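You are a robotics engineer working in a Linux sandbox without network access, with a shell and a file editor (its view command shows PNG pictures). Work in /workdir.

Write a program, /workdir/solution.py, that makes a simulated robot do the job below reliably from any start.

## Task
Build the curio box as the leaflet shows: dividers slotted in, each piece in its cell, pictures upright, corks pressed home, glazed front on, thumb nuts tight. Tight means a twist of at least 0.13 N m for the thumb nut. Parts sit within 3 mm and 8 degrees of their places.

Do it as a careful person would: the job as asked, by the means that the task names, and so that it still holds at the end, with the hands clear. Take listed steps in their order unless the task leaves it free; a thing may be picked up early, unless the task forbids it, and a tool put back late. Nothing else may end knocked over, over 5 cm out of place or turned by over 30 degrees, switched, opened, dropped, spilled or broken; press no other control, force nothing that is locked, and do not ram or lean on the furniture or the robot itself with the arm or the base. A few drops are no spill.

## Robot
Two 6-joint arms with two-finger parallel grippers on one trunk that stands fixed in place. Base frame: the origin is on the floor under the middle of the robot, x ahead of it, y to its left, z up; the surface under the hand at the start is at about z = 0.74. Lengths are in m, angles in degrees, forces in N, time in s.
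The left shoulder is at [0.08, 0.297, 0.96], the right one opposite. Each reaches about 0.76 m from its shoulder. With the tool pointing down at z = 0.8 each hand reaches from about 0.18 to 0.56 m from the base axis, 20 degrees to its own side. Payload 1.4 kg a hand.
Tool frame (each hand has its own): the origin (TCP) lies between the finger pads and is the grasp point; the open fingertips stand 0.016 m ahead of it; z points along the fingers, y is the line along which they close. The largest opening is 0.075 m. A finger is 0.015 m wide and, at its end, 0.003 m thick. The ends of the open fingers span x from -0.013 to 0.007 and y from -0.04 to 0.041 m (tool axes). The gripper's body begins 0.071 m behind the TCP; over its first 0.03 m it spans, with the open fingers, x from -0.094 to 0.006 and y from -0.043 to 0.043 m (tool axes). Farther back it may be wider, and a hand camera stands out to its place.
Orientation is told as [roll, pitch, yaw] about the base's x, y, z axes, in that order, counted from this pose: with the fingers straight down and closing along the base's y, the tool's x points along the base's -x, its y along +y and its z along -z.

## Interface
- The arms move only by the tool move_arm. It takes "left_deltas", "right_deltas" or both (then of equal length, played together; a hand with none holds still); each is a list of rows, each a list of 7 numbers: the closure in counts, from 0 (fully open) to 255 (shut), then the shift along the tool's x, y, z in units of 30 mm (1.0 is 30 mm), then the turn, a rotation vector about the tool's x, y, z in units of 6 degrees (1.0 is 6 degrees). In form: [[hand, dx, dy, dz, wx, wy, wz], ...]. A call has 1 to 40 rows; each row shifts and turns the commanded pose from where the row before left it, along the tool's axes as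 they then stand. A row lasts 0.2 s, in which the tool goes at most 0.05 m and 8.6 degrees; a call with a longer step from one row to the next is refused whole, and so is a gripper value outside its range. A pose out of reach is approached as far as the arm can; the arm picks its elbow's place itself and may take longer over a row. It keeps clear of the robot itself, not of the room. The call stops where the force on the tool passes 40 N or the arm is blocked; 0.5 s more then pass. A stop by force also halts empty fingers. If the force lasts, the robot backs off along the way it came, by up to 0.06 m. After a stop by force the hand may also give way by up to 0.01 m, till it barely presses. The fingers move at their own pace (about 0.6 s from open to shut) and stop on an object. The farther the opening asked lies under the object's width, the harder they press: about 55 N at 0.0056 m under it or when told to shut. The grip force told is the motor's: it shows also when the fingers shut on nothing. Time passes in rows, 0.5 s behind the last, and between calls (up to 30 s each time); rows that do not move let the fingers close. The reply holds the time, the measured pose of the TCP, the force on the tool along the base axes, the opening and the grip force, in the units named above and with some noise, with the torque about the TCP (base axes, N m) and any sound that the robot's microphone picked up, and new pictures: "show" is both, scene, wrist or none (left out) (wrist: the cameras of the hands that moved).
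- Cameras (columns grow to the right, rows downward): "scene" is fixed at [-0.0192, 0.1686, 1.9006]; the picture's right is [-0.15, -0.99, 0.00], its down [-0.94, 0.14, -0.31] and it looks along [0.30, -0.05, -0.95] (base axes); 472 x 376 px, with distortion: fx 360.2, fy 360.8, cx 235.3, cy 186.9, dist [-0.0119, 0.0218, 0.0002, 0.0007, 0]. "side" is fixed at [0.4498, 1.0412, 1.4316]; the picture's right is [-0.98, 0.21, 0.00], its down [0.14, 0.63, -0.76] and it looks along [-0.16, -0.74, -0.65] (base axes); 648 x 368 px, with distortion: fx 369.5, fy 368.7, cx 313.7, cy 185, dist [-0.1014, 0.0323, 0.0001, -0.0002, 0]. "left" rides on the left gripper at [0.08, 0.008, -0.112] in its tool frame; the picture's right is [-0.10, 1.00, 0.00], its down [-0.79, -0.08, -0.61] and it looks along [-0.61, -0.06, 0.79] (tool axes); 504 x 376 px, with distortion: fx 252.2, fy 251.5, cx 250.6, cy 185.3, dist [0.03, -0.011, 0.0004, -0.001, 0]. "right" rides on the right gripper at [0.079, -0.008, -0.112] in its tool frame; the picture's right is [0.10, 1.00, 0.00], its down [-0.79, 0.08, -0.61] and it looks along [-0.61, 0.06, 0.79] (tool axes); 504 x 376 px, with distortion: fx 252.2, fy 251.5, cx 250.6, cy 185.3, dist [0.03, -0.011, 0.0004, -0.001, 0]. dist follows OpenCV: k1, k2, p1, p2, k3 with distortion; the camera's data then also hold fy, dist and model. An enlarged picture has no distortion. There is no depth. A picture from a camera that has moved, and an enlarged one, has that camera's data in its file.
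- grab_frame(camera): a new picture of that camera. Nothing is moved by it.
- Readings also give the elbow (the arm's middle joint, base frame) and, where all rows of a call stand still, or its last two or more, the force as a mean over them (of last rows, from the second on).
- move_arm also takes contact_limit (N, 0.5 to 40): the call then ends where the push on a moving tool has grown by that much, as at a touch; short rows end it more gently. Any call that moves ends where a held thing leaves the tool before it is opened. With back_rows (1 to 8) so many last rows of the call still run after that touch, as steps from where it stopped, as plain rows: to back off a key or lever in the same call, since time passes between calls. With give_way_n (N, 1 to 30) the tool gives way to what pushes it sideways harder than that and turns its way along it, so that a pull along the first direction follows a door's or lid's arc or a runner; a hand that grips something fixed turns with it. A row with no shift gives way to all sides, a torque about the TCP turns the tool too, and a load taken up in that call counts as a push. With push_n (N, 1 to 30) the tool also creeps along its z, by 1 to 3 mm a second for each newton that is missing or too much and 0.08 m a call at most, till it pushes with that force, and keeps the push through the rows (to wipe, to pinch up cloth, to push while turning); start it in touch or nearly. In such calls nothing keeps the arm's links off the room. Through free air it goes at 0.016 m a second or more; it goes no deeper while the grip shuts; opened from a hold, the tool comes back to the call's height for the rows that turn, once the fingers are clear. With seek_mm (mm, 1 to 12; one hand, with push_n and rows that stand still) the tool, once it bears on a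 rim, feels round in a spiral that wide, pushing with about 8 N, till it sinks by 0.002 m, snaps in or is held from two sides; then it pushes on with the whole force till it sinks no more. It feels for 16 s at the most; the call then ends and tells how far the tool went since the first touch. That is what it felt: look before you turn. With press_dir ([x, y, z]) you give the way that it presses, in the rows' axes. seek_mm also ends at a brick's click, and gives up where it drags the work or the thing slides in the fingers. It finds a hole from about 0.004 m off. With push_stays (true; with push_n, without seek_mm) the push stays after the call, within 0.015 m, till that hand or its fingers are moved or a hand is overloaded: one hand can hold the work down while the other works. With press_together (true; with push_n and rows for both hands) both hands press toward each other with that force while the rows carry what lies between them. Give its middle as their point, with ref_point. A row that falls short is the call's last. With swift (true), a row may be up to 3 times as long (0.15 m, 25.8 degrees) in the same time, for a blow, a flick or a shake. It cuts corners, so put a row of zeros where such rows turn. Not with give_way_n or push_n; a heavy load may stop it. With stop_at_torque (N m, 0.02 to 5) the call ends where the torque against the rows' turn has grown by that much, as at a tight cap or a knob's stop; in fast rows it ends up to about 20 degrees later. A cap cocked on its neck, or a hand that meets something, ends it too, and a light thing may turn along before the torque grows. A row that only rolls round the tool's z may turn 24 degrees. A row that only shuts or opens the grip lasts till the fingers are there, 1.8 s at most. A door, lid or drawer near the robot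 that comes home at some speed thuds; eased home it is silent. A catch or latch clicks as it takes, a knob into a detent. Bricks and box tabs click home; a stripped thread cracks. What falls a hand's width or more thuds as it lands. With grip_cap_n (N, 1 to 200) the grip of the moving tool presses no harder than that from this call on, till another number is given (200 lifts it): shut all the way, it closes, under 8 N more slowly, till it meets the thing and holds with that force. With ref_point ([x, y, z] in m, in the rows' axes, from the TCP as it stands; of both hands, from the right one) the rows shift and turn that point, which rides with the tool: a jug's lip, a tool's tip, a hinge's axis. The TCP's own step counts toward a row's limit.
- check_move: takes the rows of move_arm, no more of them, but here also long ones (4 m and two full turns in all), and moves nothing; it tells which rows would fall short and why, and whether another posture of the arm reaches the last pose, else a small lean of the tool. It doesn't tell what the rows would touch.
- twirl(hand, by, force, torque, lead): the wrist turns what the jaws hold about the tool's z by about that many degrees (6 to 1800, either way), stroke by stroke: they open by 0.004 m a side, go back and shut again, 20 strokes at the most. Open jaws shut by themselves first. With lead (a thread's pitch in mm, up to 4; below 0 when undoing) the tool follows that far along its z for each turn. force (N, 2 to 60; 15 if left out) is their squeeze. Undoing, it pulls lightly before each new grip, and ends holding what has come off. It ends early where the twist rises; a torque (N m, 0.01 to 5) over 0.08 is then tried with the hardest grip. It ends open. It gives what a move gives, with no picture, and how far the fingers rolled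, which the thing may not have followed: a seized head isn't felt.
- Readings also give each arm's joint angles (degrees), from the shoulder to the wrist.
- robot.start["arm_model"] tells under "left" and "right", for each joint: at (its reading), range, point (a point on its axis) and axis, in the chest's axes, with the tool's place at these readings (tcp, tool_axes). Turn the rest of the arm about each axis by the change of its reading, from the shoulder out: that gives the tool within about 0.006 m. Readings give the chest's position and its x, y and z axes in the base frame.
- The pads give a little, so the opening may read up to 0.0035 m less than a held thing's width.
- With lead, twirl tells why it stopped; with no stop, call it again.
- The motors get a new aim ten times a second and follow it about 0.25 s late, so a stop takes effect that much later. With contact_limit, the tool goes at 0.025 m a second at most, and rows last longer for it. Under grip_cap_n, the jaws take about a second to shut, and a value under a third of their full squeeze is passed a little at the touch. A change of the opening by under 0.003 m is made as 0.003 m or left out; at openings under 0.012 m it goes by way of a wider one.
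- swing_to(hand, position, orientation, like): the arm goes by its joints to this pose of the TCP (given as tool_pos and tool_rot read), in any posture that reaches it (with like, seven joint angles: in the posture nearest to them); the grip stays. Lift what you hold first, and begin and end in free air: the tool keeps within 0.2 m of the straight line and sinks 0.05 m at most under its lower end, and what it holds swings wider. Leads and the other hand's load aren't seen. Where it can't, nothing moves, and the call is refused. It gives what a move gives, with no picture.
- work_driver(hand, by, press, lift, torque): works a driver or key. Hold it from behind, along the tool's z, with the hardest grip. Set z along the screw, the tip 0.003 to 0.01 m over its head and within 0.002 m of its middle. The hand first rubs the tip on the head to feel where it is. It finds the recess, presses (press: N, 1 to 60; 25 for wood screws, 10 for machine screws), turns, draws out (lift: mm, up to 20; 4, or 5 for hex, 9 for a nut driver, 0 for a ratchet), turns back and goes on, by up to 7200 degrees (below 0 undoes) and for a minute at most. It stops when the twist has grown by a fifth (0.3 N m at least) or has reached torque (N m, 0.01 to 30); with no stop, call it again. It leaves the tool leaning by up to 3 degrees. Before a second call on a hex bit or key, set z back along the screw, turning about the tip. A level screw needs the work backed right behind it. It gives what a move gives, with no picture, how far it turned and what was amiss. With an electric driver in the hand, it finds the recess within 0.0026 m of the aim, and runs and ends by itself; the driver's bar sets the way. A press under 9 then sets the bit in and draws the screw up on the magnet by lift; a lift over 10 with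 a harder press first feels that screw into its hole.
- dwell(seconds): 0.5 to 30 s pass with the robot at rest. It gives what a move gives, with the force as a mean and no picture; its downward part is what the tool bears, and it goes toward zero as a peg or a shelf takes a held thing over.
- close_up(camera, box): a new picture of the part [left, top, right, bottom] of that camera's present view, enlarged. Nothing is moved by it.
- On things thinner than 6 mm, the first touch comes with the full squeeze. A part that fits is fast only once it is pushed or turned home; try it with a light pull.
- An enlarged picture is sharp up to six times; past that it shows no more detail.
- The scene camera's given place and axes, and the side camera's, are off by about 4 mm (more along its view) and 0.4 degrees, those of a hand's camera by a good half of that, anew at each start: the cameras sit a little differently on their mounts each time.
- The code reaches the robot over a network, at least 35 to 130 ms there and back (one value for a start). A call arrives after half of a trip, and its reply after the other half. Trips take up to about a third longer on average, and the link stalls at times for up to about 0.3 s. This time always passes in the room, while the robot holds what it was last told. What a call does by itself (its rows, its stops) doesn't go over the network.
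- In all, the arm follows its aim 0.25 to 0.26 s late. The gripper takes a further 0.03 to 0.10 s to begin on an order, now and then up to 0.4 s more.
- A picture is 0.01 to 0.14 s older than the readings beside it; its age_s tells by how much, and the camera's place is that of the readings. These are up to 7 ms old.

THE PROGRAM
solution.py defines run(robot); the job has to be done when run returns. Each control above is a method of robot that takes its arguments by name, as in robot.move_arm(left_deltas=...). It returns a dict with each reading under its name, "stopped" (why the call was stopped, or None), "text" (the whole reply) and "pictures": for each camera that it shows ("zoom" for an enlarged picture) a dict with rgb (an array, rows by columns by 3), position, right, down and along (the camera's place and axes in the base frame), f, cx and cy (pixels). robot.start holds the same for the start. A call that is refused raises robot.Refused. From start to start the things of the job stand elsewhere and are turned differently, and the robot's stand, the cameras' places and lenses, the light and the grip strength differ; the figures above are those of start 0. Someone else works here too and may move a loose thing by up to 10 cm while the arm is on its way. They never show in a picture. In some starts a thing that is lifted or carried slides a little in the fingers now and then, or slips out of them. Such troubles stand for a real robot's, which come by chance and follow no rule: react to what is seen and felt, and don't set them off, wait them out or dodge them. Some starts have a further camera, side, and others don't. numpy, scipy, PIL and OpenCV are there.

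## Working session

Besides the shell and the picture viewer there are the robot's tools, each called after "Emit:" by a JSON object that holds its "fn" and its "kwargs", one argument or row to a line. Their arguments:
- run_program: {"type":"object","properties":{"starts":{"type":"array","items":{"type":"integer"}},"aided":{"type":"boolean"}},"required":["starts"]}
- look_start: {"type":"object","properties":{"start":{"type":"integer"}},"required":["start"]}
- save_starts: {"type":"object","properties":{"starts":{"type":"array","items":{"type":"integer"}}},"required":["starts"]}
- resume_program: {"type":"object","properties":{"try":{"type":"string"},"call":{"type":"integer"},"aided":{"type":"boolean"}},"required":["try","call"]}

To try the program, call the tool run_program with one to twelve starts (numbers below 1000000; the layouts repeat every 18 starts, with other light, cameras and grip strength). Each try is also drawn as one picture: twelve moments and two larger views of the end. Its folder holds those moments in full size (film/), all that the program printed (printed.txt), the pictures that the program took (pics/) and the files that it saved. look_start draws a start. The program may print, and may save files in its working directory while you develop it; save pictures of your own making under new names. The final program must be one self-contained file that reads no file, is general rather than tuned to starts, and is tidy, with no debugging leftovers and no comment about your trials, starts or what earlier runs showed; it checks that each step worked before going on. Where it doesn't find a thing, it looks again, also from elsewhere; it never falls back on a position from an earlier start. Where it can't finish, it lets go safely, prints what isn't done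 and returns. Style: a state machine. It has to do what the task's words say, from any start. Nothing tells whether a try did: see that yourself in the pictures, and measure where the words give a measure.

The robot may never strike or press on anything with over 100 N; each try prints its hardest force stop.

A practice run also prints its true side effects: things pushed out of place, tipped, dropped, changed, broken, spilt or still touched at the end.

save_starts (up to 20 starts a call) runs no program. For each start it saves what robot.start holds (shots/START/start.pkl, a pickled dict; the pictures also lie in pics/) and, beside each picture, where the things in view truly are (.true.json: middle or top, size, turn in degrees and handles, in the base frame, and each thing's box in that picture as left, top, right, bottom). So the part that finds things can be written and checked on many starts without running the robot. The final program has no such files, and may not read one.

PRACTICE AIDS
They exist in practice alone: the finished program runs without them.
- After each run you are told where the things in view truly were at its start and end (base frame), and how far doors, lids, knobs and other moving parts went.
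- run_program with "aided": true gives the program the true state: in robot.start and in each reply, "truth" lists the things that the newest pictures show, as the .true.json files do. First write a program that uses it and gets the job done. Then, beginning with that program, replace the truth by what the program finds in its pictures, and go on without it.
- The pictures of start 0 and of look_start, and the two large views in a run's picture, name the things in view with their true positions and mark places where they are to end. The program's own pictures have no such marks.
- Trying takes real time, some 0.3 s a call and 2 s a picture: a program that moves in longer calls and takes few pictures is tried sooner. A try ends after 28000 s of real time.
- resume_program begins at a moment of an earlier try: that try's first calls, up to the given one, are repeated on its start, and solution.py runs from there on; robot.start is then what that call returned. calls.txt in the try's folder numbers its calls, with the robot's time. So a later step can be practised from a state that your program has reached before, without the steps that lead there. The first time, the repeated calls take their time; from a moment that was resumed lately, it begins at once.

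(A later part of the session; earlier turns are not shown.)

```bash
cd /workdir; cat src/p3*.py src/p4*.py
```

```text
# ---------------------------------------------------------------------------------------------
# Models, in millimetres, each with its origin under its middle

MAT, DARK, SHADE, PAPER = (165, 178, 156), (74, 73, 75), (30, 29, 30), (205, 190, 160)
BRASS, FINGER = (205, 160, 60), (58, 58, 60)
PIGMENT = {"blue": (80, 118, 188), "red": (190, 84, 72), "green": (96, 158, 84)}
THREAD = {"red": (160, 45, 50), "black": (55, 52, 58)}
PAINT = {"watch": (197, 189, 182), "bee": (225, 191, 105), "fish": (235, 168, 108)}
DRAWINGS = {
    "watch": "8858567577 5625246374 2222223243 2111112224 1124332115 2357774416 2456865505 "
             "4675458713 4688478713 4577667505 3466656217 5346330068 6643003798 5787778887",
    "bee": "4445689987 4555689986 5545578886 5544346665 5554015665 3334005433 3222003333 "
           "4443114676 4433015575 4433014565 4544444554 5555544444 5555544444 4555544444",
    "fish": "4434237654 3443023665 3343003554 3345435444 3345423444 3454422344 4675322343 "
            "5775322333 6665322333 8764323333 9853223343 9844213343 7644114344 6433223434"}
CELLS = {"blue jar": (-96, 32), "bee block": (-32, 32), "red reel": (32, 32), "green jar": (96, 32),
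         "watch block": (-96, -32), "red jar": (-32, -32), "fish block": (32, -32), "black reel": (96, -32)}
STUDS = [(-131, -67), (131, 67), (131, -67), (-131, 67)]
FLOOR, SEAT_TOP, PEG_TOP, RIM, STUD_TOP = 6.0, 11.0, 28.0, 42.0, 55.5


def dim(colour, share=0.58):
    return tuple(share * np.array(colour))


def slab(x, y, z0, z1, top, side, middle=(0, 0), step=6 * MM):
    return Box((middle[0] - x / 2, middle[1] - y / 2, z0), (middle[0] + x / 2, middle[1] + y / 2, z1), top, side, step)


def fence(outer, inner, z0, z1, top, side, middle=(0, 0)):
    bars = []
    for sign in (-1, 1):
        x, y = np.add(middle, sign * np.add(outer, inner) / 4)
        bars += [slab(outer[0], (outer[1] - inner[1]) / 2, z0, z1, top, side, (middle[0], y)),
                 slab((outer[0] - inner[0]) / 2, outer[1], z0, z1, top, side, (x, middle[1]))]
    return bars


def case_model():
    lining = FLOOR + 0.2
    solids = [slab(253, 125, 1, lining, PAPER, SHADE)] + fence((271, 143), (253, 125), 1, RIM, DARK, SHADE)
    solids += [Round(x, y, 2.43, RIM, STUD_TOP, BRASS, dim(BRASS, 0.9), count=8) for x, y in STUDS]
    for name, (x, y) in CELLS.items():
        variety, kind = name.split()
        if kind == "jar":
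            solids += [Round(x, y, 17.95, lining, SEAT_TOP, PIGMENT[variety], dim(PIGMENT[variety]), bore=14.6)]
        elif kind == "reel":
            solids += [Round(x, y, 17.6, lining, lining + 0.3, THREAD[variety], THREAD[variety]),
                       Round(x, y, 3.42, lining, PEG_TOP - 1, (215, 175, 130), (130, 95, 60), count=8)]
        else:
            solids += fence((38.15, 48.15), (31.25, 41.25), lining, SEAT_TOP, (190, 145, 105), (50, 35, 20), (x, y))
    return solids


@functools.lru_cache(maxsize=None)
def finger_models(width_mm, colour=UNKNOWN, margin=0.0):
    """Both fingers in the tool frame. A section gives z, the near and the far edge's x and the thickness."""
    sections = [(16.3, 5.5, -6, 0.5), (14.3, 7, -7.7, 2), (6, 7, -15.2, 3.6), (-4, 7, -22.4, 5.2), (-14, 7, -29, 7.4),
                (-26, 7, -36.2, 12.5), (-40, 7, -59, 18.3), (-56, 7, -80, 25), (-70, 7, -80, 25)]
    return [Hull([(x, sign * (width_mm / 2 + 0.5 + y), z + margin) for z, near, far, thick in pair
                  for x in (near + margin, far - margin) for y in (-margin, thick + margin)], colour, 2 * MM)
            for sign in (-1, 1) for pair in zip(sections, sections[1:])]


def jar_model(colour):
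    return [Round(0, 0, 12, 1.8, 15, colour, dim(np.add(colour, MAT), 0.33), count=40)]


def reel_model(thread):
    pale = (232, 193, 148)
    return [Round(0, 0, 12.94, 26.9, 30, pale, dim(pale, 0.7), count=40), Round(0, 0, 3.96, 30, 30.02, SHADE, SHADE),
            Round(0, 0, 12.24, 3.1, 26.9, SHADE, dim(thread, 0.65), count=40),
            Round(0, 0, 12.94, 0, 3.1, pale, dim(pale, 0.7), count=40)]


def divider_model(length, slots, half, top, side):
    """A board with slots at these x through its lower (0) or upper (1) half."""
    ends = [-length / 2, *(x + d for x in slots for d in (-1.75, 1.75)), length / 2]
    return ([Box((a, -1.5, 0), (b, 1.5, 35), top, side, 3 * MM) for a, b in zip(ends[::2], ends[1::2])]
            + [slab(3.5, 3, 17.5 * (1 - half), 17.5 * (2 - half), top, side, (x, 0), 20 * MM) for x in slots])


def block_hull(xs, ys, zs, step=12 * MM):
    return Hull(list(itertools.product(xs, ys, zs)), step=step)


PALM = block_hull((-97, 9), (-48, 48), (-101, -64))
WRIST = block_hull((-90, -10), (-35, 35), (-200, -101))
CAMERA = block_hull((68, 106), (-24, 24), (-142, -102), step=8 * MM)
CASE = case_model()
RACK = [slab(305, 96, 0, 14, (190, 155, 115), (135, 115, 82), step=5 * MM)]
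LONG_DIVIDER = divider_model(258, (-64, 0, 64), 1, (100, 160, 148), (55, 108, 100))
SHORT_DIVIDER = divider_model(130, (0,), 0, (240, 225, 192), (165, 147, 118))
RACK_SLOTS = [(258, (0, 34)), (130, (-80, 0)), (130, (80, 0)), (130, (0, -34))]
FULL_RACK = RACK + [slab(length, 3, 5, 40, like[0].top, like[0].side, middle)
                    for (length, middle), like in zip(RACK_SLOTS, [LONG_DIVIDER] + 3 * [SHORT_DIVIDER])]
GLASS = [Round(0, 0, 14, 0, 0.9, PAPER, SHADE, foot=13.45, count=0), Round(0, 0, 14, 0.9, 15.95, PAPER, MAT, count=40),
         Round(0, 0, 10.8, 15.95, 18.45, PAPER, SHADE, foot=14, count=40),
         Round(0, 0, 10.8, 18.45, 23, PAPER, MAT, count=40), Round(0, 0, 9.25, 23, 23.02, SHADE, SHADE, count=40)]
CORK = [Round(0, 0, 11.45, 6.4, 16, (218, 170, 113), (115, 90, 58), count=48), Round(0, 0, 9, 0, 6.4, SHADE, SHADE, count=0)]
NUT = [Round(0, 0, 9.95, 4, 13, BRASS, dim(BRASS, 0.6), count=48), Round(0, 0, 2.75, 13, 13.02, (60, 35, 10), SHADE),
       Round(0, 0, 6.3, 0, 4, SHADE, SHADE, count=0)]
FRONT = (fence((285, 157), (250, 123), 0, 6, DARK, dim(DARK, 0.8)) + [slab(14, 123, 0, 6, DARK, dim(DARK, 0.8))]
         + [Round(0, 0, 9.8, 15, 27, BRASS, dim(BRASS, 0.7), count=32), Round(0, 0, 5, 6, 15, BRASS, dim(BRASS), count=0)]
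         + [Round(x, y, 3.05, 6, 6.05, (10, 10, 10), SHADE, count=12) for x, y in STUDS])
FRONT_PANE = [slab(285, 157, 0, 6, DARK, DARK), Round(0, 0, 10, 6, 27, BRASS, BRASS)]
PLATE = (on_table(0, 0), [block_hull((-120, 168), (-445, 445), (100, 123))])
TABLE = (on_table(0, 0), [Box((-500, -1500, -30), (1500, 1500, 0), MAT, MAT)])
EASEL = [Hull([(x, y, z) for y in (-213, 213) for x, z in ((0, 0), (152, 264), (155, 264), (260, 0))])]
LEAFLET = [Hull([(x, y, z) for y in (-210, 210) for x, z in ((0, 0), (152, 264), (160, 0), (155, 264))],
                (206, 198, 186), 8 * MM)]


# ---------------------------------------------------------------------------------------------
# Calibration and arm motion

NO_LOAD = np.zeros((0, 3))


class Calibration:
    """A Kalman filter for what the readings get wrong, and for the place of the case.

    Per arm it holds the joints' offsets and sag, a drift of the TCP that the joints take up, the tilt of the base and
    the camera's seat. The drift about cancels the offsets in the middle of the arm's range.
    """
    PART = {"left": slice(0, 20), "right": slice(20, 40)}
    MIDDLE = np.array([0, 32, 99, 49, 0, 0]) * DEG

    def __init__(self):
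        mean = np.r_[np.zeros(6), np.array([0.03, 0.03, 0.4]) * DEG, np.zeros(11)]
        spread = np.r_[np.array([0.8, 0.6, 0.6, 4, 1.8, 3.5, 0.02, 0.05, 0.2]) * DEG, np.full(3, 4 * MM),
                       np.full(2, 0.7 * DEG), np.full(3, 2.2 * MM), np.full(3, 0.2 * DEG)]
        motion, torques = leverage("left", self.MIDDLE)
        ties = np.eye(20)
        ties[9:12, :9] = -np.c_[motion[:3], motion[:3, 1:4] * torques]
        self.state = np.r_[ties @ mean, ties @ mean, 0, 0, 0]
        self.covariance = block_diag(*[ties * spread**2 @ ties.T] * 2, np.zeros((3, 3)))
        self.pivots = {side: frame(None, forward(side, self.MIDDLE)[0][:3, 3]) for side in SIDES}
        self.mounts = {}

    def own(self, side, state=None):
        return (self.state if state is None else state)[self.PART[side]]

    def base(self, side, state=None):
        return self.pivots[side] @ frame(rot([*self.own(side, state)[12:14], 0])) @ inv(self.pivots[side])

    def error(self, side, q, state=None):
        """What the joints' true angles differ by from these readings."""
        own, (motion, torques) = self.own(side, state), leverage(side, q)
        error = own[:6] + np.linalg.solve(motion.T @ motion + 1e-4 * np.eye(6), own[9:12] @ motion[:3])
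        error[1:4] += own[6:9] * torques
        return error

    def tool(self, side, q, state=None):
        return self.base(side, state) @ forward(side, q + self.error(side, q, state))[0]

    def camera(self, side, q, state=None):
        return self.tool(side, q, state) @ self.mounts[side] @ twist(self.own(side, state)[14:])

    def case(self, state=None):
        return on_table(*(self.state if state is None else state)[40:])

    def angles(self, side, pose):
        """The joint readings at which the tool truly has this pose, or comes as near to it as it can.

        The elbow's error grows as the inverse of its bend, so each round solves for the bend directly.
        """
        true = inverse(side, inv(self.base(side)) @ pose)
        true[2] = max(true[2], STRAIGHT)
        q = true + FOLDING * max(50 * DEG - true[2], 0)
        for _ in range(4):
            error = self.error(side, q)
            product = error[2] * (q[2] - STRAIGHT)
            bend = max(true[2] - STRAIGHT, 4 * DEG, 2 * np.sqrt(max(product, 0)))
            q = true - error
            q += FOLDING * (STRAIGHT + (bend + np.sqrt(abs(bend**2 - 4 * product))) / 2 - q[2])
        return q

    def expect_case(self, pose):
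        """Starts anew from the scene camera's word on where the case is."""
        self.state[40:] = *pose[:2, 3], yaw_of(pose)
        self.covariance = block_diag(self.covariance[:40, :40], np.diag([6 * MM, 6 * MM, 0.5 * DEG]) ** 2)

    def update(self, side, q, fit, body, noise):
        """Takes in the fit of a body whose pose `body(state)` gives. Tells whether it was credible enough for that."""
        camera, axes, expected = self.camera(side, q), fit.axes, inv(body(self.state))

        def apparent(state):
            return untwist(inv(axes) @ camera @ inv(self.camera(side, q, state)) @ body(state) @ expected @ axes)

        seen = untwist(inv(axes) @ fit.pose @ expected @ axes)
        noise = np.linalg.inv(fit.information * 0.3 + 1e-3 * np.eye(6)) + np.diag(noise) ** 2
        used = np.r_[np.arange(40)[self.PART[side]], 40:43]
        state, H = self.state.copy(), np.zeros((6, 43))
        for _ in range(2):
            here = apparent(state)
            H[:, used] = np.array([apparent(state + 1e-5 * step) - here for step in np.eye(43)[used]]).T / 1e-5
            spread = H @ self.covariance @ H.T + noise
            gain = self.covariance @ H.T @ np.linalg.inv(spread)
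            miss = seen - here + H @ (state - self.state)
            state = self.state + gain @ miss
        note("    surprise", np.sqrt(miss @ np.linalg.solve(spread, miss) / 6))  #D
        if miss @ np.linalg.solve(spread, miss) > 6 * 4**2:
            return False
        self.state, self.covariance = state, self.covariance - gain @ spread @ gain.T
        return True


class Arm:
    """One arm, moved and read in true poses. `load` holds points of what it carries, in the tool frame."""
    PLAY = np.array([0.8, 0.6, 0.6, 0.5, 0.8, 0.8]) * DEG
    KEEP_OFF = np.array([2, 2, 5, 1.5, 2, 2]) * DEG
    STIFFNESS = np.array([80.0, 80, 80, 40, 10, 10])

    def __init__(self, robot, side, calibration):
        self.robot, self.side, self.calibration = robot, side, calibration
        self.closure, self.load, self.heard, self.in_step = 0.0, NO_LOAD, 0, True
        self.take(robot.start)
        self.command = self.reading
        calibration.mounts[side] = inv(self.reading) @ Picture(robot.start["pictures"][side]).pose

    def take(self, reply):
        roll, pitch, yaw = np.array(reply[self.side + "_tool_rot"]) * DEG
        self.reading = frame(rot_z(yaw) @ rot_y(pitch) @ rot_x(roll) @ DOWN, reply[self.side + "_tool_pos"])
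        self.q = inverse(self.side, self.reading)
        self.width = reply[self.side + "_width"]
        self.force = np.array(reply[self.side + "_ft_force"])
        self.torque = np.array(reply[self.side + "_wrist_torque"])
        self.reply = reply

    @property
    def pose(self):
        return self.calibration.tool(self.side, self.q)

    @property
    def camera(self):
        return self.calibration.camera(self.side, self.q)

    @property
    def aim(self):
        """The true pose that the command stands for."""
        return self.calibration.tool(self.side, inverse(self.side, self.command))

    def angles(self, pose):
        return self.calibration.angles(self.side, pose)

    def true(self, q):
        return q + self.calibration.error(self.side, q)

    def slack(self, q):
        """How far the nearest joint is from its limit, as read or in truth. The elbow counts less, as it nears its end fast."""
        both = np.array([q, self.true(q)])
        room = np.minimum(both.min(0) - JOINT_LOW, JOINT_HIGH - both.max(0))
        room[2] = (min(room[2], q[2] - np.ptp(both[:, 2]) - JOINT_LOW[2]) - 6 * DEG) * 0.5
        return room.min()

    def paced(self, start, goal):
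        """The poses, one a row, on the way between two joint readings. A nearly straight elbow moves slowly,
        and so does the arm where the readings' error changes fast."""
        shares = np.linspace(0, 1, 2 + int(np.abs(goal - start).max() / (4 * DEG)))
        path = start + (goal - start) * shares[:, None]
        ways = np.array([untwist(inv(a) @ b) for a, b in itertools.pairwise(forward(self.side, q)[0] for q in path)])
        elbow = np.abs(np.diff(path[:, 2])) / (np.interp(path[1:, 2] / DEG, (45, 85), (2.5, 6)) * DEG)
        drift = np.abs(np.diff([self.true(q) - q for q in path], axis=0)).max(1) / DEG
        rows = np.r_[0, np.cumsum(np.max([norm(ways[:, :3]) / 0.045, norm(ways[:, 3:]) / (7.8 * DEG), elbow, drift], axis=0) + 1e-6)]
        return [forward(self.side, start + (goal - start) * share)[0]
                for share in np.interp(np.linspace(0, rows[-1], int(rows[-1]) + 2)[1:], rows, shares)]

    def swing(self, *waypoints, pause=0, **options):
        """Goes by the joints through these joint readings, each kept inside the limits."""
        steps = []
        for q in waypoints:
            for pose in self.paced(inverse(self.side, self.command), np.clip(q, JOINT_LOW + self.KEEP_OFF, JOINT_HIGH - self.KEEP_OFF)):
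                steps.append(untwist(inv(self.command) @ pose))
                self.command = pose
        rows = [[float(v) for v in (self.closure, *step[:3] / 0.03, *step[3:] / (6 * DEG))]
                for step in steps + [np.zeros(6)] * pause]
        for first in range(0, len(rows), 40):
            self.take(self.robot.move_arm(**{self.side + "_deltas": rows[first:first + 40]}, **options))
            self.heard += self.reply["text"].count("heard: snap")
            if self.reply["stopped"] or "out of reach" in self.reply["text"]:
                self.command, self.in_step = self.reading, False
                raise Trouble(f"the {self.side} arm stopped: {self.reply['stopped'] or 'it fell short'}")

    def send(self, poses, **options):
        self.swing(*map(self.angles, poses), **options)

    def get_in_step(self):
        """After a stop the robot's commanded pose is only roughly known; an absolute move sets it anew."""
        roll, pitch, yaw = Rotation.from_matrix(self.command[:3, :3] @ DOWN).as_euler("xyz", degrees=True)
        self.take(self.robot.swing_to(hand=self.side, position=self.command[:3, 3].tolist(), orientation=[roll, pitch, yaw]))
        self.in_step = True

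    def line(self, *targets, step=40 * MM, turn=7 * DEG, **options):
        """Goes straight through these true poses."""
        poses, last = [], self.aim
        for target in targets:
            way = untwist(inv(last) @ target)
            count = int(max(norm(way[:3]) / step, norm(way[3:]) / turn)) + 1
            poses += [blend(last, target, (k + 1) / count) for k in range(count)]
            last = target
        self.send(poses, **options)

    def nudge(self, target, gain=1.0, **options):
        """Moves the command by what the tool lacks of this true pose."""
        way = untwist(inv(self.pose) @ target) * gain
        count = int(max(norm(way[:3]) / 0.01, norm(way[3:]) / (4 * DEG))) + 1
        lead = inverse(self.side, self.command) - self.q
        self.swing(*(self.angles(self.pose @ twist(way * (k + 1) / count)) + lead for k in range(count)), **options)

    def settle(self, target, across=0.8 * MM, height=1.5 * MM, tries=5):
        for _ in range(tries):
            if gap_xy(self.pose, target) < across and abs(self.pose[2, 3] - target[2, 3]) < height:
                break
            self.nudge(target, 0.8)

    def come_down(self, target, bias):
        """Backs off and comes down to the pose, with the joints' play taken up the same way each time."""
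        high, middle, low = (self.angles(raised(target, height)) + bias for height in (0.01, 0.004, 0))
        way = np.sign(low - high)
        way[[0, 4, 5]] = 1
        back = high - way * self.PLAY
        self.swing(self.angles(raised(self.aim, 0.008)), back, back, high, high, middle, low)

    def sink(self, depth, rows=3):
        self.send([raised(self.aim, -depth * (k + 1) / rows) for k in range(rows)])

    def wiggle(self, radius, turns=2):
        """Circles about the command, wider where the arm is softer."""
        ring = [[radius * np.cos(a), (radius + 1.5 * MM) * np.sin(a), 0] for a in np.arange(6 * turns) * np.pi / 3]
        self.send([shifted(self.aim, rot_z(self.q[0]) @ offset) for offset in ring] + [self.aim])

    def leaning(self, q, point, force):
        """The joint command that makes a point of the tool, held up at these joint readings, bear with this force."""
        lever = forward(self.side, self.true(q))[0][:3, :3] @ point
        return q + np.r_[force, np.cross(lever, force)] @ leverage(self.side, self.true(q))[0] / self.STIFFNESS

    def jaws(self, width, **options):
        self.closure = float(np.clip(255 * (1 - width / 0.075), 0, 255))
        self.swing(pause=1, **options)

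    def hand(self, tool=None, margin=1.5):
        """The hand as a body that hides things."""
        return self.pose if tool is None else tool, finger_models(round(self.width / MM), UNKNOWN, margin) + [PALM]

    def picture(self):
        picture = Picture(self.robot.grab_frame(camera=self.side)["pictures"][self.side])
        picture.pose = self.camera
        return picture


def enlarged(robot, camera, whole, low, high):
    """A part of a camera's view, with its pose carried over from the whole picture."""
    picture = Picture(robot.close_up(camera=camera, box=[int(round(v)) for v in (*low, *high)])["pictures"]["zoom"])
    picture.pose = whole.pose @ inv(whole.told) @ picture.told
    return picture


def close_up(robot, camera, whole, points):
    """An enlarged picture that holds these points."""
    pixels = np.clip(whole.pixels(points), 0, whole.size)
    half = whole.size / 2 * np.clip((np.ptp(pixels, axis=0) / whole.size).max(), 1 / 6, 1)
    middle = np.clip((pixels.min(0) + pixels.max(0)) / 2, half, whole.size - half)
    return enlarged(robot, camera, whole, middle - half, middle + half)
```

```bash
cd /workdir; cat src/p5*.py src/p6*.py
```

```text
# ---------------------------------------------------------------------------------------------
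# Free space

class Terrain:
    """A height map of what stands on the table, widened by several margins. Well beyond the mat, all counts as taken."""
    MARGINS = (1, 2, 4, 7, 12)
    ORIGIN, SHAPE = np.array([0.0, -0.8]), (1000, 1700)

    def __init__(self, bodies, leaflet=on_table(0.8, 0), mat=np.array([[0.9, -0.8], [0.9, 0.9]])):
        heights = np.zeros(self.SHAPE, np.uint8)
        footprints = [apply(pose, solid.corners()) for pose, solids in bodies for solid in solids]
        footprints += [apply(leaflet, block_hull((x, 200), (-215, 215), (0, (x + 4) * 1.73)).corners())
                       for x in range(0, 150, 4)]
        for corners in sorted(footprints, key=lambda corners: corners[:, 2].max()):
            outline = cv2.convexHull(np.round((corners[:, :2] - self.ORIGIN)[:, ::-1] / MM * 8).astype(np.int32))
            cv2.fillConvexPoly(heights, outline, min((corners[:, 2].max() - TABLE_Z) / MM, 255), shift=3)
        heights[:165, 360:1240] = 123
        for shoulder in SHOULDER.values():
            cv2.circle(heights, np.round((shoulder[:2] - self.ORIGIN)[::-1] / MM).astype(int).tolist(), 64, 254, -1)
        right, left = (mat[:, 1].min() - 0.12 - self.ORIGIN[1]) / MM, (mat[:, 1].max() + 0.12 - self.ORIGIN[1]) / MM
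        heights[240:, :max(int(right), 0)] = heights[240:, int(left):] = 210
        heights[int(max(mat[:, 0].max(), leaflet[0, 3] + 0.19) / MM) + 10:] = 255
        self.maps = [cv2.dilate(heights, cv2.getStructuringElement(cv2.MORPH_ELLIPSE, (2 * m + 1, 2 * m + 1)))
                     for m in self.MARGINS]

    def clearance(self, points, least=0):
        """The widest margin, in mm, by which all points stay beside what is higher than they are."""
        i, j = np.clip(np.round((points[:, :2] - self.ORIGIN) / MM), 0, np.subtract(self.SHAPE, 1)).astype(int).T
        height = np.minimum((points[:, 2] - TABLE_Z) / MM, 255)
        for margin, heights in list(zip(self.MARGINS, self.maps))[::-1]:
            if margin >= least and (height > heights[i, j]).all():
                return margin
        return 0

    def shows(self, eye, point):
        """Whether the line of sight passes over everything."""
        return self.clearance(np.linspace(point, eye, 40)) > 0


@functools.lru_cache(maxsize=None)
def hand_points(width_mm):
    """Points on the hand in the tool frame; those far from the fingertips stand out by a margin."""
    fingers = np.vstack([hull.edges()[0] for hull in finger_models(width_mm)])
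    fingers[:, 0] *= np.where((fingers[:, 0] < 0) & (fingers[:, 2] < 0), 1.18, 1)
    points = [fingers[fingers[:, 2] > -30 * MM], fingers[::6]]
    points += [part for hull in (PALM, WRIST, CAMERA) for part in (hull.edges()[0], hull.corners())]
    return np.vstack(points)


def arm_points(arm, q):
    """Points under the forearm and the wrist."""
    places = forward(arm.side, arm.true(q))[1]
    spine = np.vstack([np.linspace(places[2], places[3], 6), places[4]])
    return (spine[:, None] + 0.035 * np.array([[1, 0, -1], [-1, 0, -1], [0, 1, -1], [0, -1, -1]])).reshape(-1, 3)


def body_points(arm, q):
    """Points on the hand, its load and the arm at these joint readings."""
    hand = np.vstack([hand_points(int(arm.width / MM))[::3], arm.load])
    return np.vstack([apply(arm.calibration.tool(arm.side, q), hand), arm_points(arm, q)])


def arm_body(arm):
    """The whole arm as a body that hides things."""
    places = forward(arm.side, arm.true(arm.q))[1]
    cube = block_hull(*[(-45, 45)] * 3).corners()
    links = [Hull(np.vstack([a + cube, b + cube]) / MM) for a, b in zip(places[1:], places[2:])]
    return np.eye(4), links + [Posed(arm.pose, solid) for solid in arm.hand()[1] + [WRIST, CAMERA]]


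def plan_swing(arm, goal, terrain, other):
    """Joint waypoints from where the arm is to `goal`, drawn back as far as it takes to pass freely."""
    others = cKDTree(body_points(other, other.q))

    def apart(points):
        return others.query(points[::4], distance_upper_bound=0.1)[0].min()

    def free(a, b):
        count = int(np.abs(b - a).max() / (3 * DEG)) + 2
        for k in range(1, count):
            q = a + (b - a) * k / count
            room = 15 * MM * min(1.0, np.abs(q - arm.q).max() / (12 * DEG), np.abs(q - goal).max() / (12 * DEG))
            world = body_points(arm, q)
            if apart(world) < berth:
                return False
            if not terrain.clearance(world - UP * room, least=7 if room > 14 * MM else 1):
                return False
        return True

    def retreats(q):
        """Places to draw back to from these joint readings: straight up, or by the shoulder."""
        up = [arm.angles(raised(arm.calibration.tool(arm.side, q), height)) for height in (0.04, 0.08, 0.13)]
        back = [np.clip(q + angle * DEG * np.array([0, -1, 0.45, 0.4, 0, 0]), JOINT_LOW + 0.17, JOINT_HIGH - 0.17)
                for angle in (12, 24, 40, 60, 80)]
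        return [q] + [via for via in up + back if arm.slack(via) > 2 * DEG and free(q, via)]

    berth = min(0.07, *(0.85 * apart(body_points(arm, q)) for q in (arm.q, goal)))
    if free(arm.q, goal):
        return [goal]
    routes = [[arm.q, a, b, goal] for a, b in itertools.product(retreats(arm.q), retreats(goal))]
    for _, a, b, _ in sorted(routes, key=lambda route: np.abs(np.diff(route, axis=0)).max(1).sum()):
        if free(a, b):
            return [via for via in (a, b) if via is not arm.q and via is not goal] + [goal]
    return None


def looking_at(arm, point, axes, distance, row=-0.25):
    """The tool pose with these axes that shows the point over the fingertips."""
    mount = arm.calibration.mounts[arm.side]
    return frame(axes, point - axes @ apply(mount, np.array([0, row, 1]) * distance))


def bearing(side, point):
    return np.arctan2(point[1] - SHOULDER[side][1], point[0] - SHOULDER[side][0])


def viewpoints(arms, points, terrain):
    """Arms and tool poses whose camera shows these points, the best first."""
    middle, options = points.mean(0), []
    for arm, yaw, lean, distance in itertools.product(arms, (0, -25, 25, -50, 50), (25, 10, 40, 55), (0.2, 0.27, 0.36)):
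        pose = looking_at(arm, middle, pointing(bearing(arm.side, middle) + yaw * DEG, lean * DEG), distance)
        q = arm.angles(pose)
        if arm.slack(q) > 4 * DEG and terrain.clearance(body_points(arm, q) - UP * 0.025, 12):
            eye = (pose @ arm.calibration.mounts[arm.side])[:3, 3]
            seen = np.mean([terrain.shows(eye, point) for point in points])
            options.append((seen - distance + 0.5 * unit(eye - middle)[2] - 0.1 * abs(q[0]), arm, pose))
    return [option[1:] for option in sorted(options, key=lambda option: -option[0])]


# ---------------------------------------------------------------------------------------------
# The parts, and ways to grip and move them

HOVER, RELEASE = 45 * MM, 7 * MM
ROUND = np.arange(24) * 15 * DEG
LEANS = np.array([20, 10, 30, 0, 40, -10, 48, -20]) * DEG
FINGERTIP = np.array([5, 0, 16]) * MM
NUT_OPENING, NUT_CAUGHT, NUT_SEATED, CORK_HOME = 32 * MM, 53.1, 48.4, 23.5


class Part:
    """One piece of the kit. `goal` is its pose in the case, `entry` the height at which it meets its seat,
    `tips` how far over its foot the fingertips stay, and `turns` the turns that leave it the same."""

    def __init__(self, name, solids, goal, entry, tips, widths, turns, bulk=None):
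        self.name, self.kind, self.solids, self.bulk = name, name.split()[-1], solids, bulk or solids
        self.goal, self.entry, self.tips = at(*np.array(goal[:3]) * MM, *goal[3:]), entry * MM, tips * MM
        self.widths, self.turns = np.array(widths) * MM, turns
        self.small = self.kind not in ("divider", "front")
        self.points = np.vstack([solid.corners() for solid in self.bulk])
        self.outline = self.points[::4] if self.small else np.vstack([solid.edges(np.ones(3))[0] for solid in solids])[::4]
        self.middle = (self.points.min(0) + self.points.max(0)) / 2
        self.pose, self.placed, self.done, self.tries = None, False, False, 0

    def width(self, grip):
        return grip[:2, 1] ** 2 @ self.widths / norm(grip[:2, 1]) ** 2

    def opening(self, grip):
        """How wide the jaws come down on it."""
        return self.width(grip) + 14 * MM * (1 + abs(grip[2, 1]))

    def around(self, pose, factor):
        return apply(pose, (self.points - self.middle) * factor + self.middle)

    def grips(self, banks=(0, -4, 4)):
        """Ways to hold it: how little each is liked, the tool's pose in the part's frame as it closes, and the
        pose that it has afterwards. These differ where a banked hand takes a divider that then tips into line."""
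        yaws = np.arange(4) * np.pi / 2 if self.kind == "block" else [0.0]
        shifts = np.array([0, -0.25, 0.25, -0.5, 0.5, -0.72, 0.72]) * self.points[:, 0].max()
        for yaw, lean, shift, bank in itertools.product(yaws, LEANS, *((shifts, banks) if self.kind == "divider" else ([0], [0]))):
            cost = ((lean - 15 * DEG) / (25 * DEG)) ** 2 + (shift / 0.04) ** 2 + 0.3 * (len(yaws) > 1 and np.cos(yaw) > 0.5)
            grip, pivot = grip_at(yaw, lean, self.tips, shift), at(z=self.tips + 5 * MM)
            yield cost + abs(bank) / 2, pivot @ frame(rot_x(bank * DEG)) @ inv(pivot) @ grip, grip


def grip_at(yaw, lean, tips, shift=0.0):
    """The tool over a point on the x axis, with the lowest corner of its fingertips at the height `tips`."""
    axes = pointing(yaw, lean)
    height = tips + 5 * MM * np.cos(lean) + 6 * MM * abs(np.sin(lean))
    return frame(axes, np.array([shift, 0, height]) - axes[:, 2] * 11 * MM)


def kit():
    """The parts in the leaflet's order."""
    both = np.array([0, np.pi])
    parts = [Part("long divider", LONG_DIVIDER, (0, 0, FLOOR), RIM, 22, (3, 3), both)]
    parts += [Part("short divider", SHORT_DIVIDER, (x, 0, FLOOR, np.pi / 2), RIM, 22, (3, 3), both) for x in (-64, 0, 64)]
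    parts += [Part(f"{name} jar", jar_model(colour), (*CELLS[f"{name} jar"], FLOOR), SEAT_TOP, 8, (28, 28), ROUND, GLASS)
              for name, colour in PIGMENT.items()]
    parts += [Part("cork", CORK, (*CELLS[f"{name} jar"], CORK_HOME + 1.7), FLOOR + 23, 8, (23, 23), ROUND)
              for name in PIGMENT]
    parts += [Part(f"{name} reel", reel_model(colour), (*CELLS[f"{name} reel"], FLOOR), PEG_TOP, 10, (25, 25), ROUND)
              for name, colour in THREAD.items()]
    parts += [Part(f"{name} block", [slab(30, 40, 0, 26, colour, dim(colour, 0.65), step=2 * MM)],
                   (*CELLS[f"{name} block"], FLOOR), SEAT_TOP, 10, (30, 40), [0.0]) for name, colour in PAINT.items()]
    parts += [Part("glazed front", FRONT, (0, 0, RIM), STUD_TOP, 11, (20, 20), both)]
    parts += [Part("thumb nut", NUT, (x, y, NUT_CAUGHT), STUD_TOP + 1, 4.5, (20, 20), ROUND) for x, y in STUDS]
    return parts


def strain(arm, pose, opening, terrain, rise=HOVER):
    """How awkward it is to come down to this tool pose with this opening; infinite where it can't be done."""
    q = inverse(arm.side, pose)
    if (q < JOINT_LOW).any() or (q > JOINT_HIGH).any():
        return np.inf
    q = arm.angles(pose)
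    room = arm.slack(q)
    room = min(room, arm.slack(arm.angles(raised(pose, rise)))) if room > 3 * DEG else room
    if room < 3 * DEG:
        return np.inf
    clearance = terrain.clearance(np.vstack([apply(pose, hand_points(int(opening / MM))), arm_points(arm, q)]))
    return 15 * DEG / room + 5 / clearance + 0.3 * q[5] ** 2 + q[0] ** 4 if clearance else np.inf


def easiest(arm, poses, opening, terrain):
    return min(((strain(arm, pose, opening, terrain), pose) for pose in poses), key=lambda option: option[0])


def stroke(arm, nut, grip, terrain):
    """The cost of screwing down a nut with this grip, the tool's pose as a stroke begins, and the stroke's angle."""
    ahead = bearing(arm.side, nut[:3, 3]) + np.arctan2(grip[0, 1], grip[1, 1])
    poses = [at(*nut[:3, 3], ahead + a * DEG) @ grip for a in range(100, -101, -10)]
    good = "".join("x" if strain(arm, pose, NUT_OPENING, terrain, 0.03) < 5.5 else " " for pose in poses)
    longest = max(good.split(" "), key=len)
    if len(longest) < 5:
        return np.inf, poses[0], 0.0
    return 60 / (len(longest) - 1) - 3, poses[good.index(longest)], (len(longest) - 1) * 10 * DEG


class Route(NamedTuple):
    """One handling of a part: the tool's pose in the part's frame as it takes hold and afterwards, and the part's
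    pose at the end. The `deed` is to "insert" it, to "stage" it on its way there, to "drag" it nearer, or to "shift"
    the rack by it."""
    cost: float
    deed: str
    arm: Arm
    touch: np.ndarray
    grip: np.ndarray
    end: np.ndarray = None


def cheapest(routes):
    return min((route for route in routes if route.cost < np.inf), key=lambda route: route.cost, default=None)


def nearest_arm(arms, pose):
    return min(arms, key=lambda arm: norm(pose[:2, 3] - SHOULDER[arm.side][:2]))


class Router:
    """Finds the easiest way to get a part from where it is to its goal."""
    EASY, DETOUR = 9.0, 4.0

    def __init__(self, arms, part, goal, terrain):
        self.part, self.terrain = part, terrain
        self.ways = [(arm, *grip) for arm in arms for grip in part.grips()]
        ends = {}
        for arm, _, _, grip in self.ways:
            if (arm, grip.tobytes()) not in ends:
                ends[arm, grip.tobytes()] = (stroke(arm, goal, grip, terrain)[:2] if part.kind == "nut"
                                             else self.reach(arm, goal, grip, part.width(grip) + RELEASE))
        self.ends = [ends[arm, grip.tobytes()] for arm, _, _, grip in self.ways]

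    def reach(self, arm, pose, grip, opening=None):
        poses = [pose @ at(yaw=turn) @ grip for turn in self.part.turns]
        return easiest(arm, poses, opening or self.part.opening(grip), self.terrain)

    def picks(self, pose):
        """For each way of holding, the route that lifts the part from this pose and leads nowhere yet."""
        routes = []
        for arm, cost, touch, grip in self.ways:
            effort, tool = self.reach(arm, pose, touch)
            if effort < np.inf and self.part.small:
                eye = (raised(tool, HOVER) @ arm.calibration.mounts[arm.side])[:3, 3]
                effort += 5 * (not self.terrain.shows(eye, apply(pose, self.part.middle)))
            turn = inv(pose) @ tool @ inv(touch)
            routes.append(Route(cost + effort, "insert", arm, turn @ touch, turn @ grip))
        return routes

    def best(self, pose, stages):
        """The best route from this pose, by way of one of the `stages` if need be; None if there is none."""
        picks = self.picks(pose)
        best = min((pick._replace(cost=pick.cost + cost, end=tool @ inv(pick.grip)) for pick, (cost, tool) in zip(picks, self.ends)),
                   key=lambda route: route.cost)
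        firsts = sorted((pick for pick in picks if pick.cost < np.inf), key=lambda pick: pick.cost)[:4 if self.part.small else None]
        lasts = sorted(((way[1] + end[0], way[0], way[3]) for way, end in zip(self.ways, self.ends)
                        if end[0] < np.inf and np.allclose(way[2], way[3])), key=lambda last: last[0])[:4]
        for stage in stages if best.cost > self.EASY and firsts and lasts else ():
            rest = self.DETOUR + 3 * gap_xy(stage, pose) + min(
                cost + self.reach(arm, stage, grip)[0] for cost, arm, grip in lasts)
            for first in firsts:
                if first.cost + rest < best.cost:
                    cost, tool = self.reach(first.arm, stage, first.grip)
                    if first.cost + cost + rest < best.cost:
                        best = first._replace(cost=first.cost + cost + rest, deed="stage", end=tool @ inv(first.grip))
        return cheapest([best])


def plan_drag(arms, part, pose, router):
    """The best way to draw a part nearer with the shut fingertips on its far edge; None if there is none."""
    arm = nearest_arm(arms, pose)
    ahead, rim = bearing(arm.side, pose[:3, 3]), apply(frame(pose[:3, :3]), part.points)
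    rim = rim[rim[:, 2] > rim[:, 2].max() - 0.5 * MM]
    sides = ConvexHull(rim[:, :2]).equations
    footprint = apply(pose, np.vstack([solid.edges(np.ones(3))[0] for solid in part.bulk]) * [1, 1, 0] + 2 * MM * UP)
    options = []
    for aside, length in itertools.product((0, -20, 20, -40, 40, -60, 60), (0.02, 0.035, 0.05, 0.07)):
        back = toward(ahead + aside * DEG)
        if not all(router.terrain.clearance(footprint - back * gone, 4) for gone in np.arange(0.01, length + 0.005, 0.005)):
            continue
        end = shifted(pose, -back * length)
        later = min(12 + 100 * (norm(end[:2, 3] - SHOULDER[arm.side][:2]) - 0.6), *(pick.cost for pick in router.picks(end)))
        edge = 1 / np.max(sides[:, :2] @ back[:2] / -sides[:, 2])
        for lean, roll, overhang in itertools.product((45, 52, 58, 63, 68), (-60, 60, -90, 90), (4 * MM, -7 * MM)):
            axes = pointing(ahead, lean * DEG) @ rot_z(roll * DEG)
            contact = np.array([6.5 * MM * (abs(roll) < 80), -np.sign(roll) * 2.5 * MM, 14 * MM - max(overhang, 0)])
            tool = frame(axes, pose[:3, 3] + back * (edge + min(overhang, 0)) + UP * rim[0, 2] - axes @ contact)
            effort = max(strain(arm, shifted(tool, -back * gone), 0, router.terrain, 0.03) for gone in (0, length / 2, length))
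            if overhang > 0 or part.kind != "jar":
                cost = later + effort + 3 * (overhang < 0) + (aside / 40) ** 2 + 20 * length
                options.append(Route(cost, "drag", arm, inv(pose) @ tool, inv(pose) @ tool, end))
    return cheapest(options)


def astray(pose, home, share=1.0):
    return gap_xy(pose, home) > 0.043 * share or gap_yaw(pose, home) > 26.5 * DEG * share


def plan_shift(arms, bench, handle, wanted):
    """The least move of the rack after which the dividers, or at least a `wanted` one, can be lifted straight out;
    None if there is none. The last divider has to leave the rack near its home."""
    arm, stock, terrain = nearest_arm(arms, bench.rack), bench.stock(), bench.terrain(rack=False)
    outline = RACK[0].edges(None)[0] * [1, 1, 0] + 2 * MM * UP
    spare = at(*toward(bearing(arm.side, bench.rack[:3, 3])) * 4 * MM)
    holds, beside = {}, {part: Terrain([(bench.rack, RACK)] + [(other.pose, other.bulk) for other in stock if other is not part])
                         for part in stock}
    for part in stock:
        routers = [Router([arm], part, bench.case @ twin.goal, terrain) for twin in bench.parts if twin.name == part.name and not twin.done]
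        ways = [way for way, *ends in zip(routers[0].ways, *(router.ends for router in routers)) if min(end[0] for end in ends) < np.inf]
        tools = (part.pose @ at(yaw=turn) @ way[2] for way in ways for turn in part.turns)
        holds[part] = [inv(bench.rack) @ tool for tool in tools if beside[part].clearance(apply(tool, hand_points(18)), 2)]

    @functools.lru_cache(maxsize=None)
    def frees(move, part):
        return all(any(strain(arm, spare @ racks[move] @ at(yaw=turn * DEG) @ hold, 18 * MM, terrain) < np.inf for hold in holds[part])
                   for turn in (-2.5, 2.5))

    def distance(rack):
        return (sum(share * (gap_xy(rack, pose) + 0.09 * gap_yaw(rack, pose)) for share, pose in ((1, bench.rack), (0.5, bench.home)))
                + 0.08 * astray(rack, bench.home, 0.91))

    racks = sorted((shifted(bench.home, [x * MM, y * MM, 0]) @ at(yaw=turn * DEG)
                    for x in range(-91, 8, 7) for y in range(-60, 61, 15) for turn in range(-48, 49, 4)), key=distance)
    racks = [rack for rack in racks if len(stock) > 1 or not astray(rack, bench.home, 0.91)]
    for (need, parts), (move, rack) in itertools.product(((all, stock), (any, wanted)), enumerate(racks)):
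        path = [blend(bench.rack, rack, share) for share in np.linspace(1, 0, 7)]
        if all(terrain.clearance(apply(pose, outline), 4) for pose in path[:-2]) and need(frees(move, part) for part in parts):
            seats, options = [pose @ inv(bench.rack) @ handle.pose for pose in path[::3]], []
            for (cost, touch, grip), turn in itertools.product(handle.grips(range(-28, 29, 7)), handle.turns):
                touch, grip = at(yaw=turn) @ touch, at(yaw=turn) @ grip
                for seat in seats:
                    cost += strain(arm, seat @ touch, handle.opening(touch), terrain) / 3 if cost < np.inf else 0
                if cost < np.inf and beside[handle].clearance(apply(handle.pose @ touch, hand_points(int(handle.opening(touch) / MM))), 2):
                    options.append(Route(cost, "shift", arm, touch, grip, seats[0]))
            if options:
                return cheapest(options)
    return None
```

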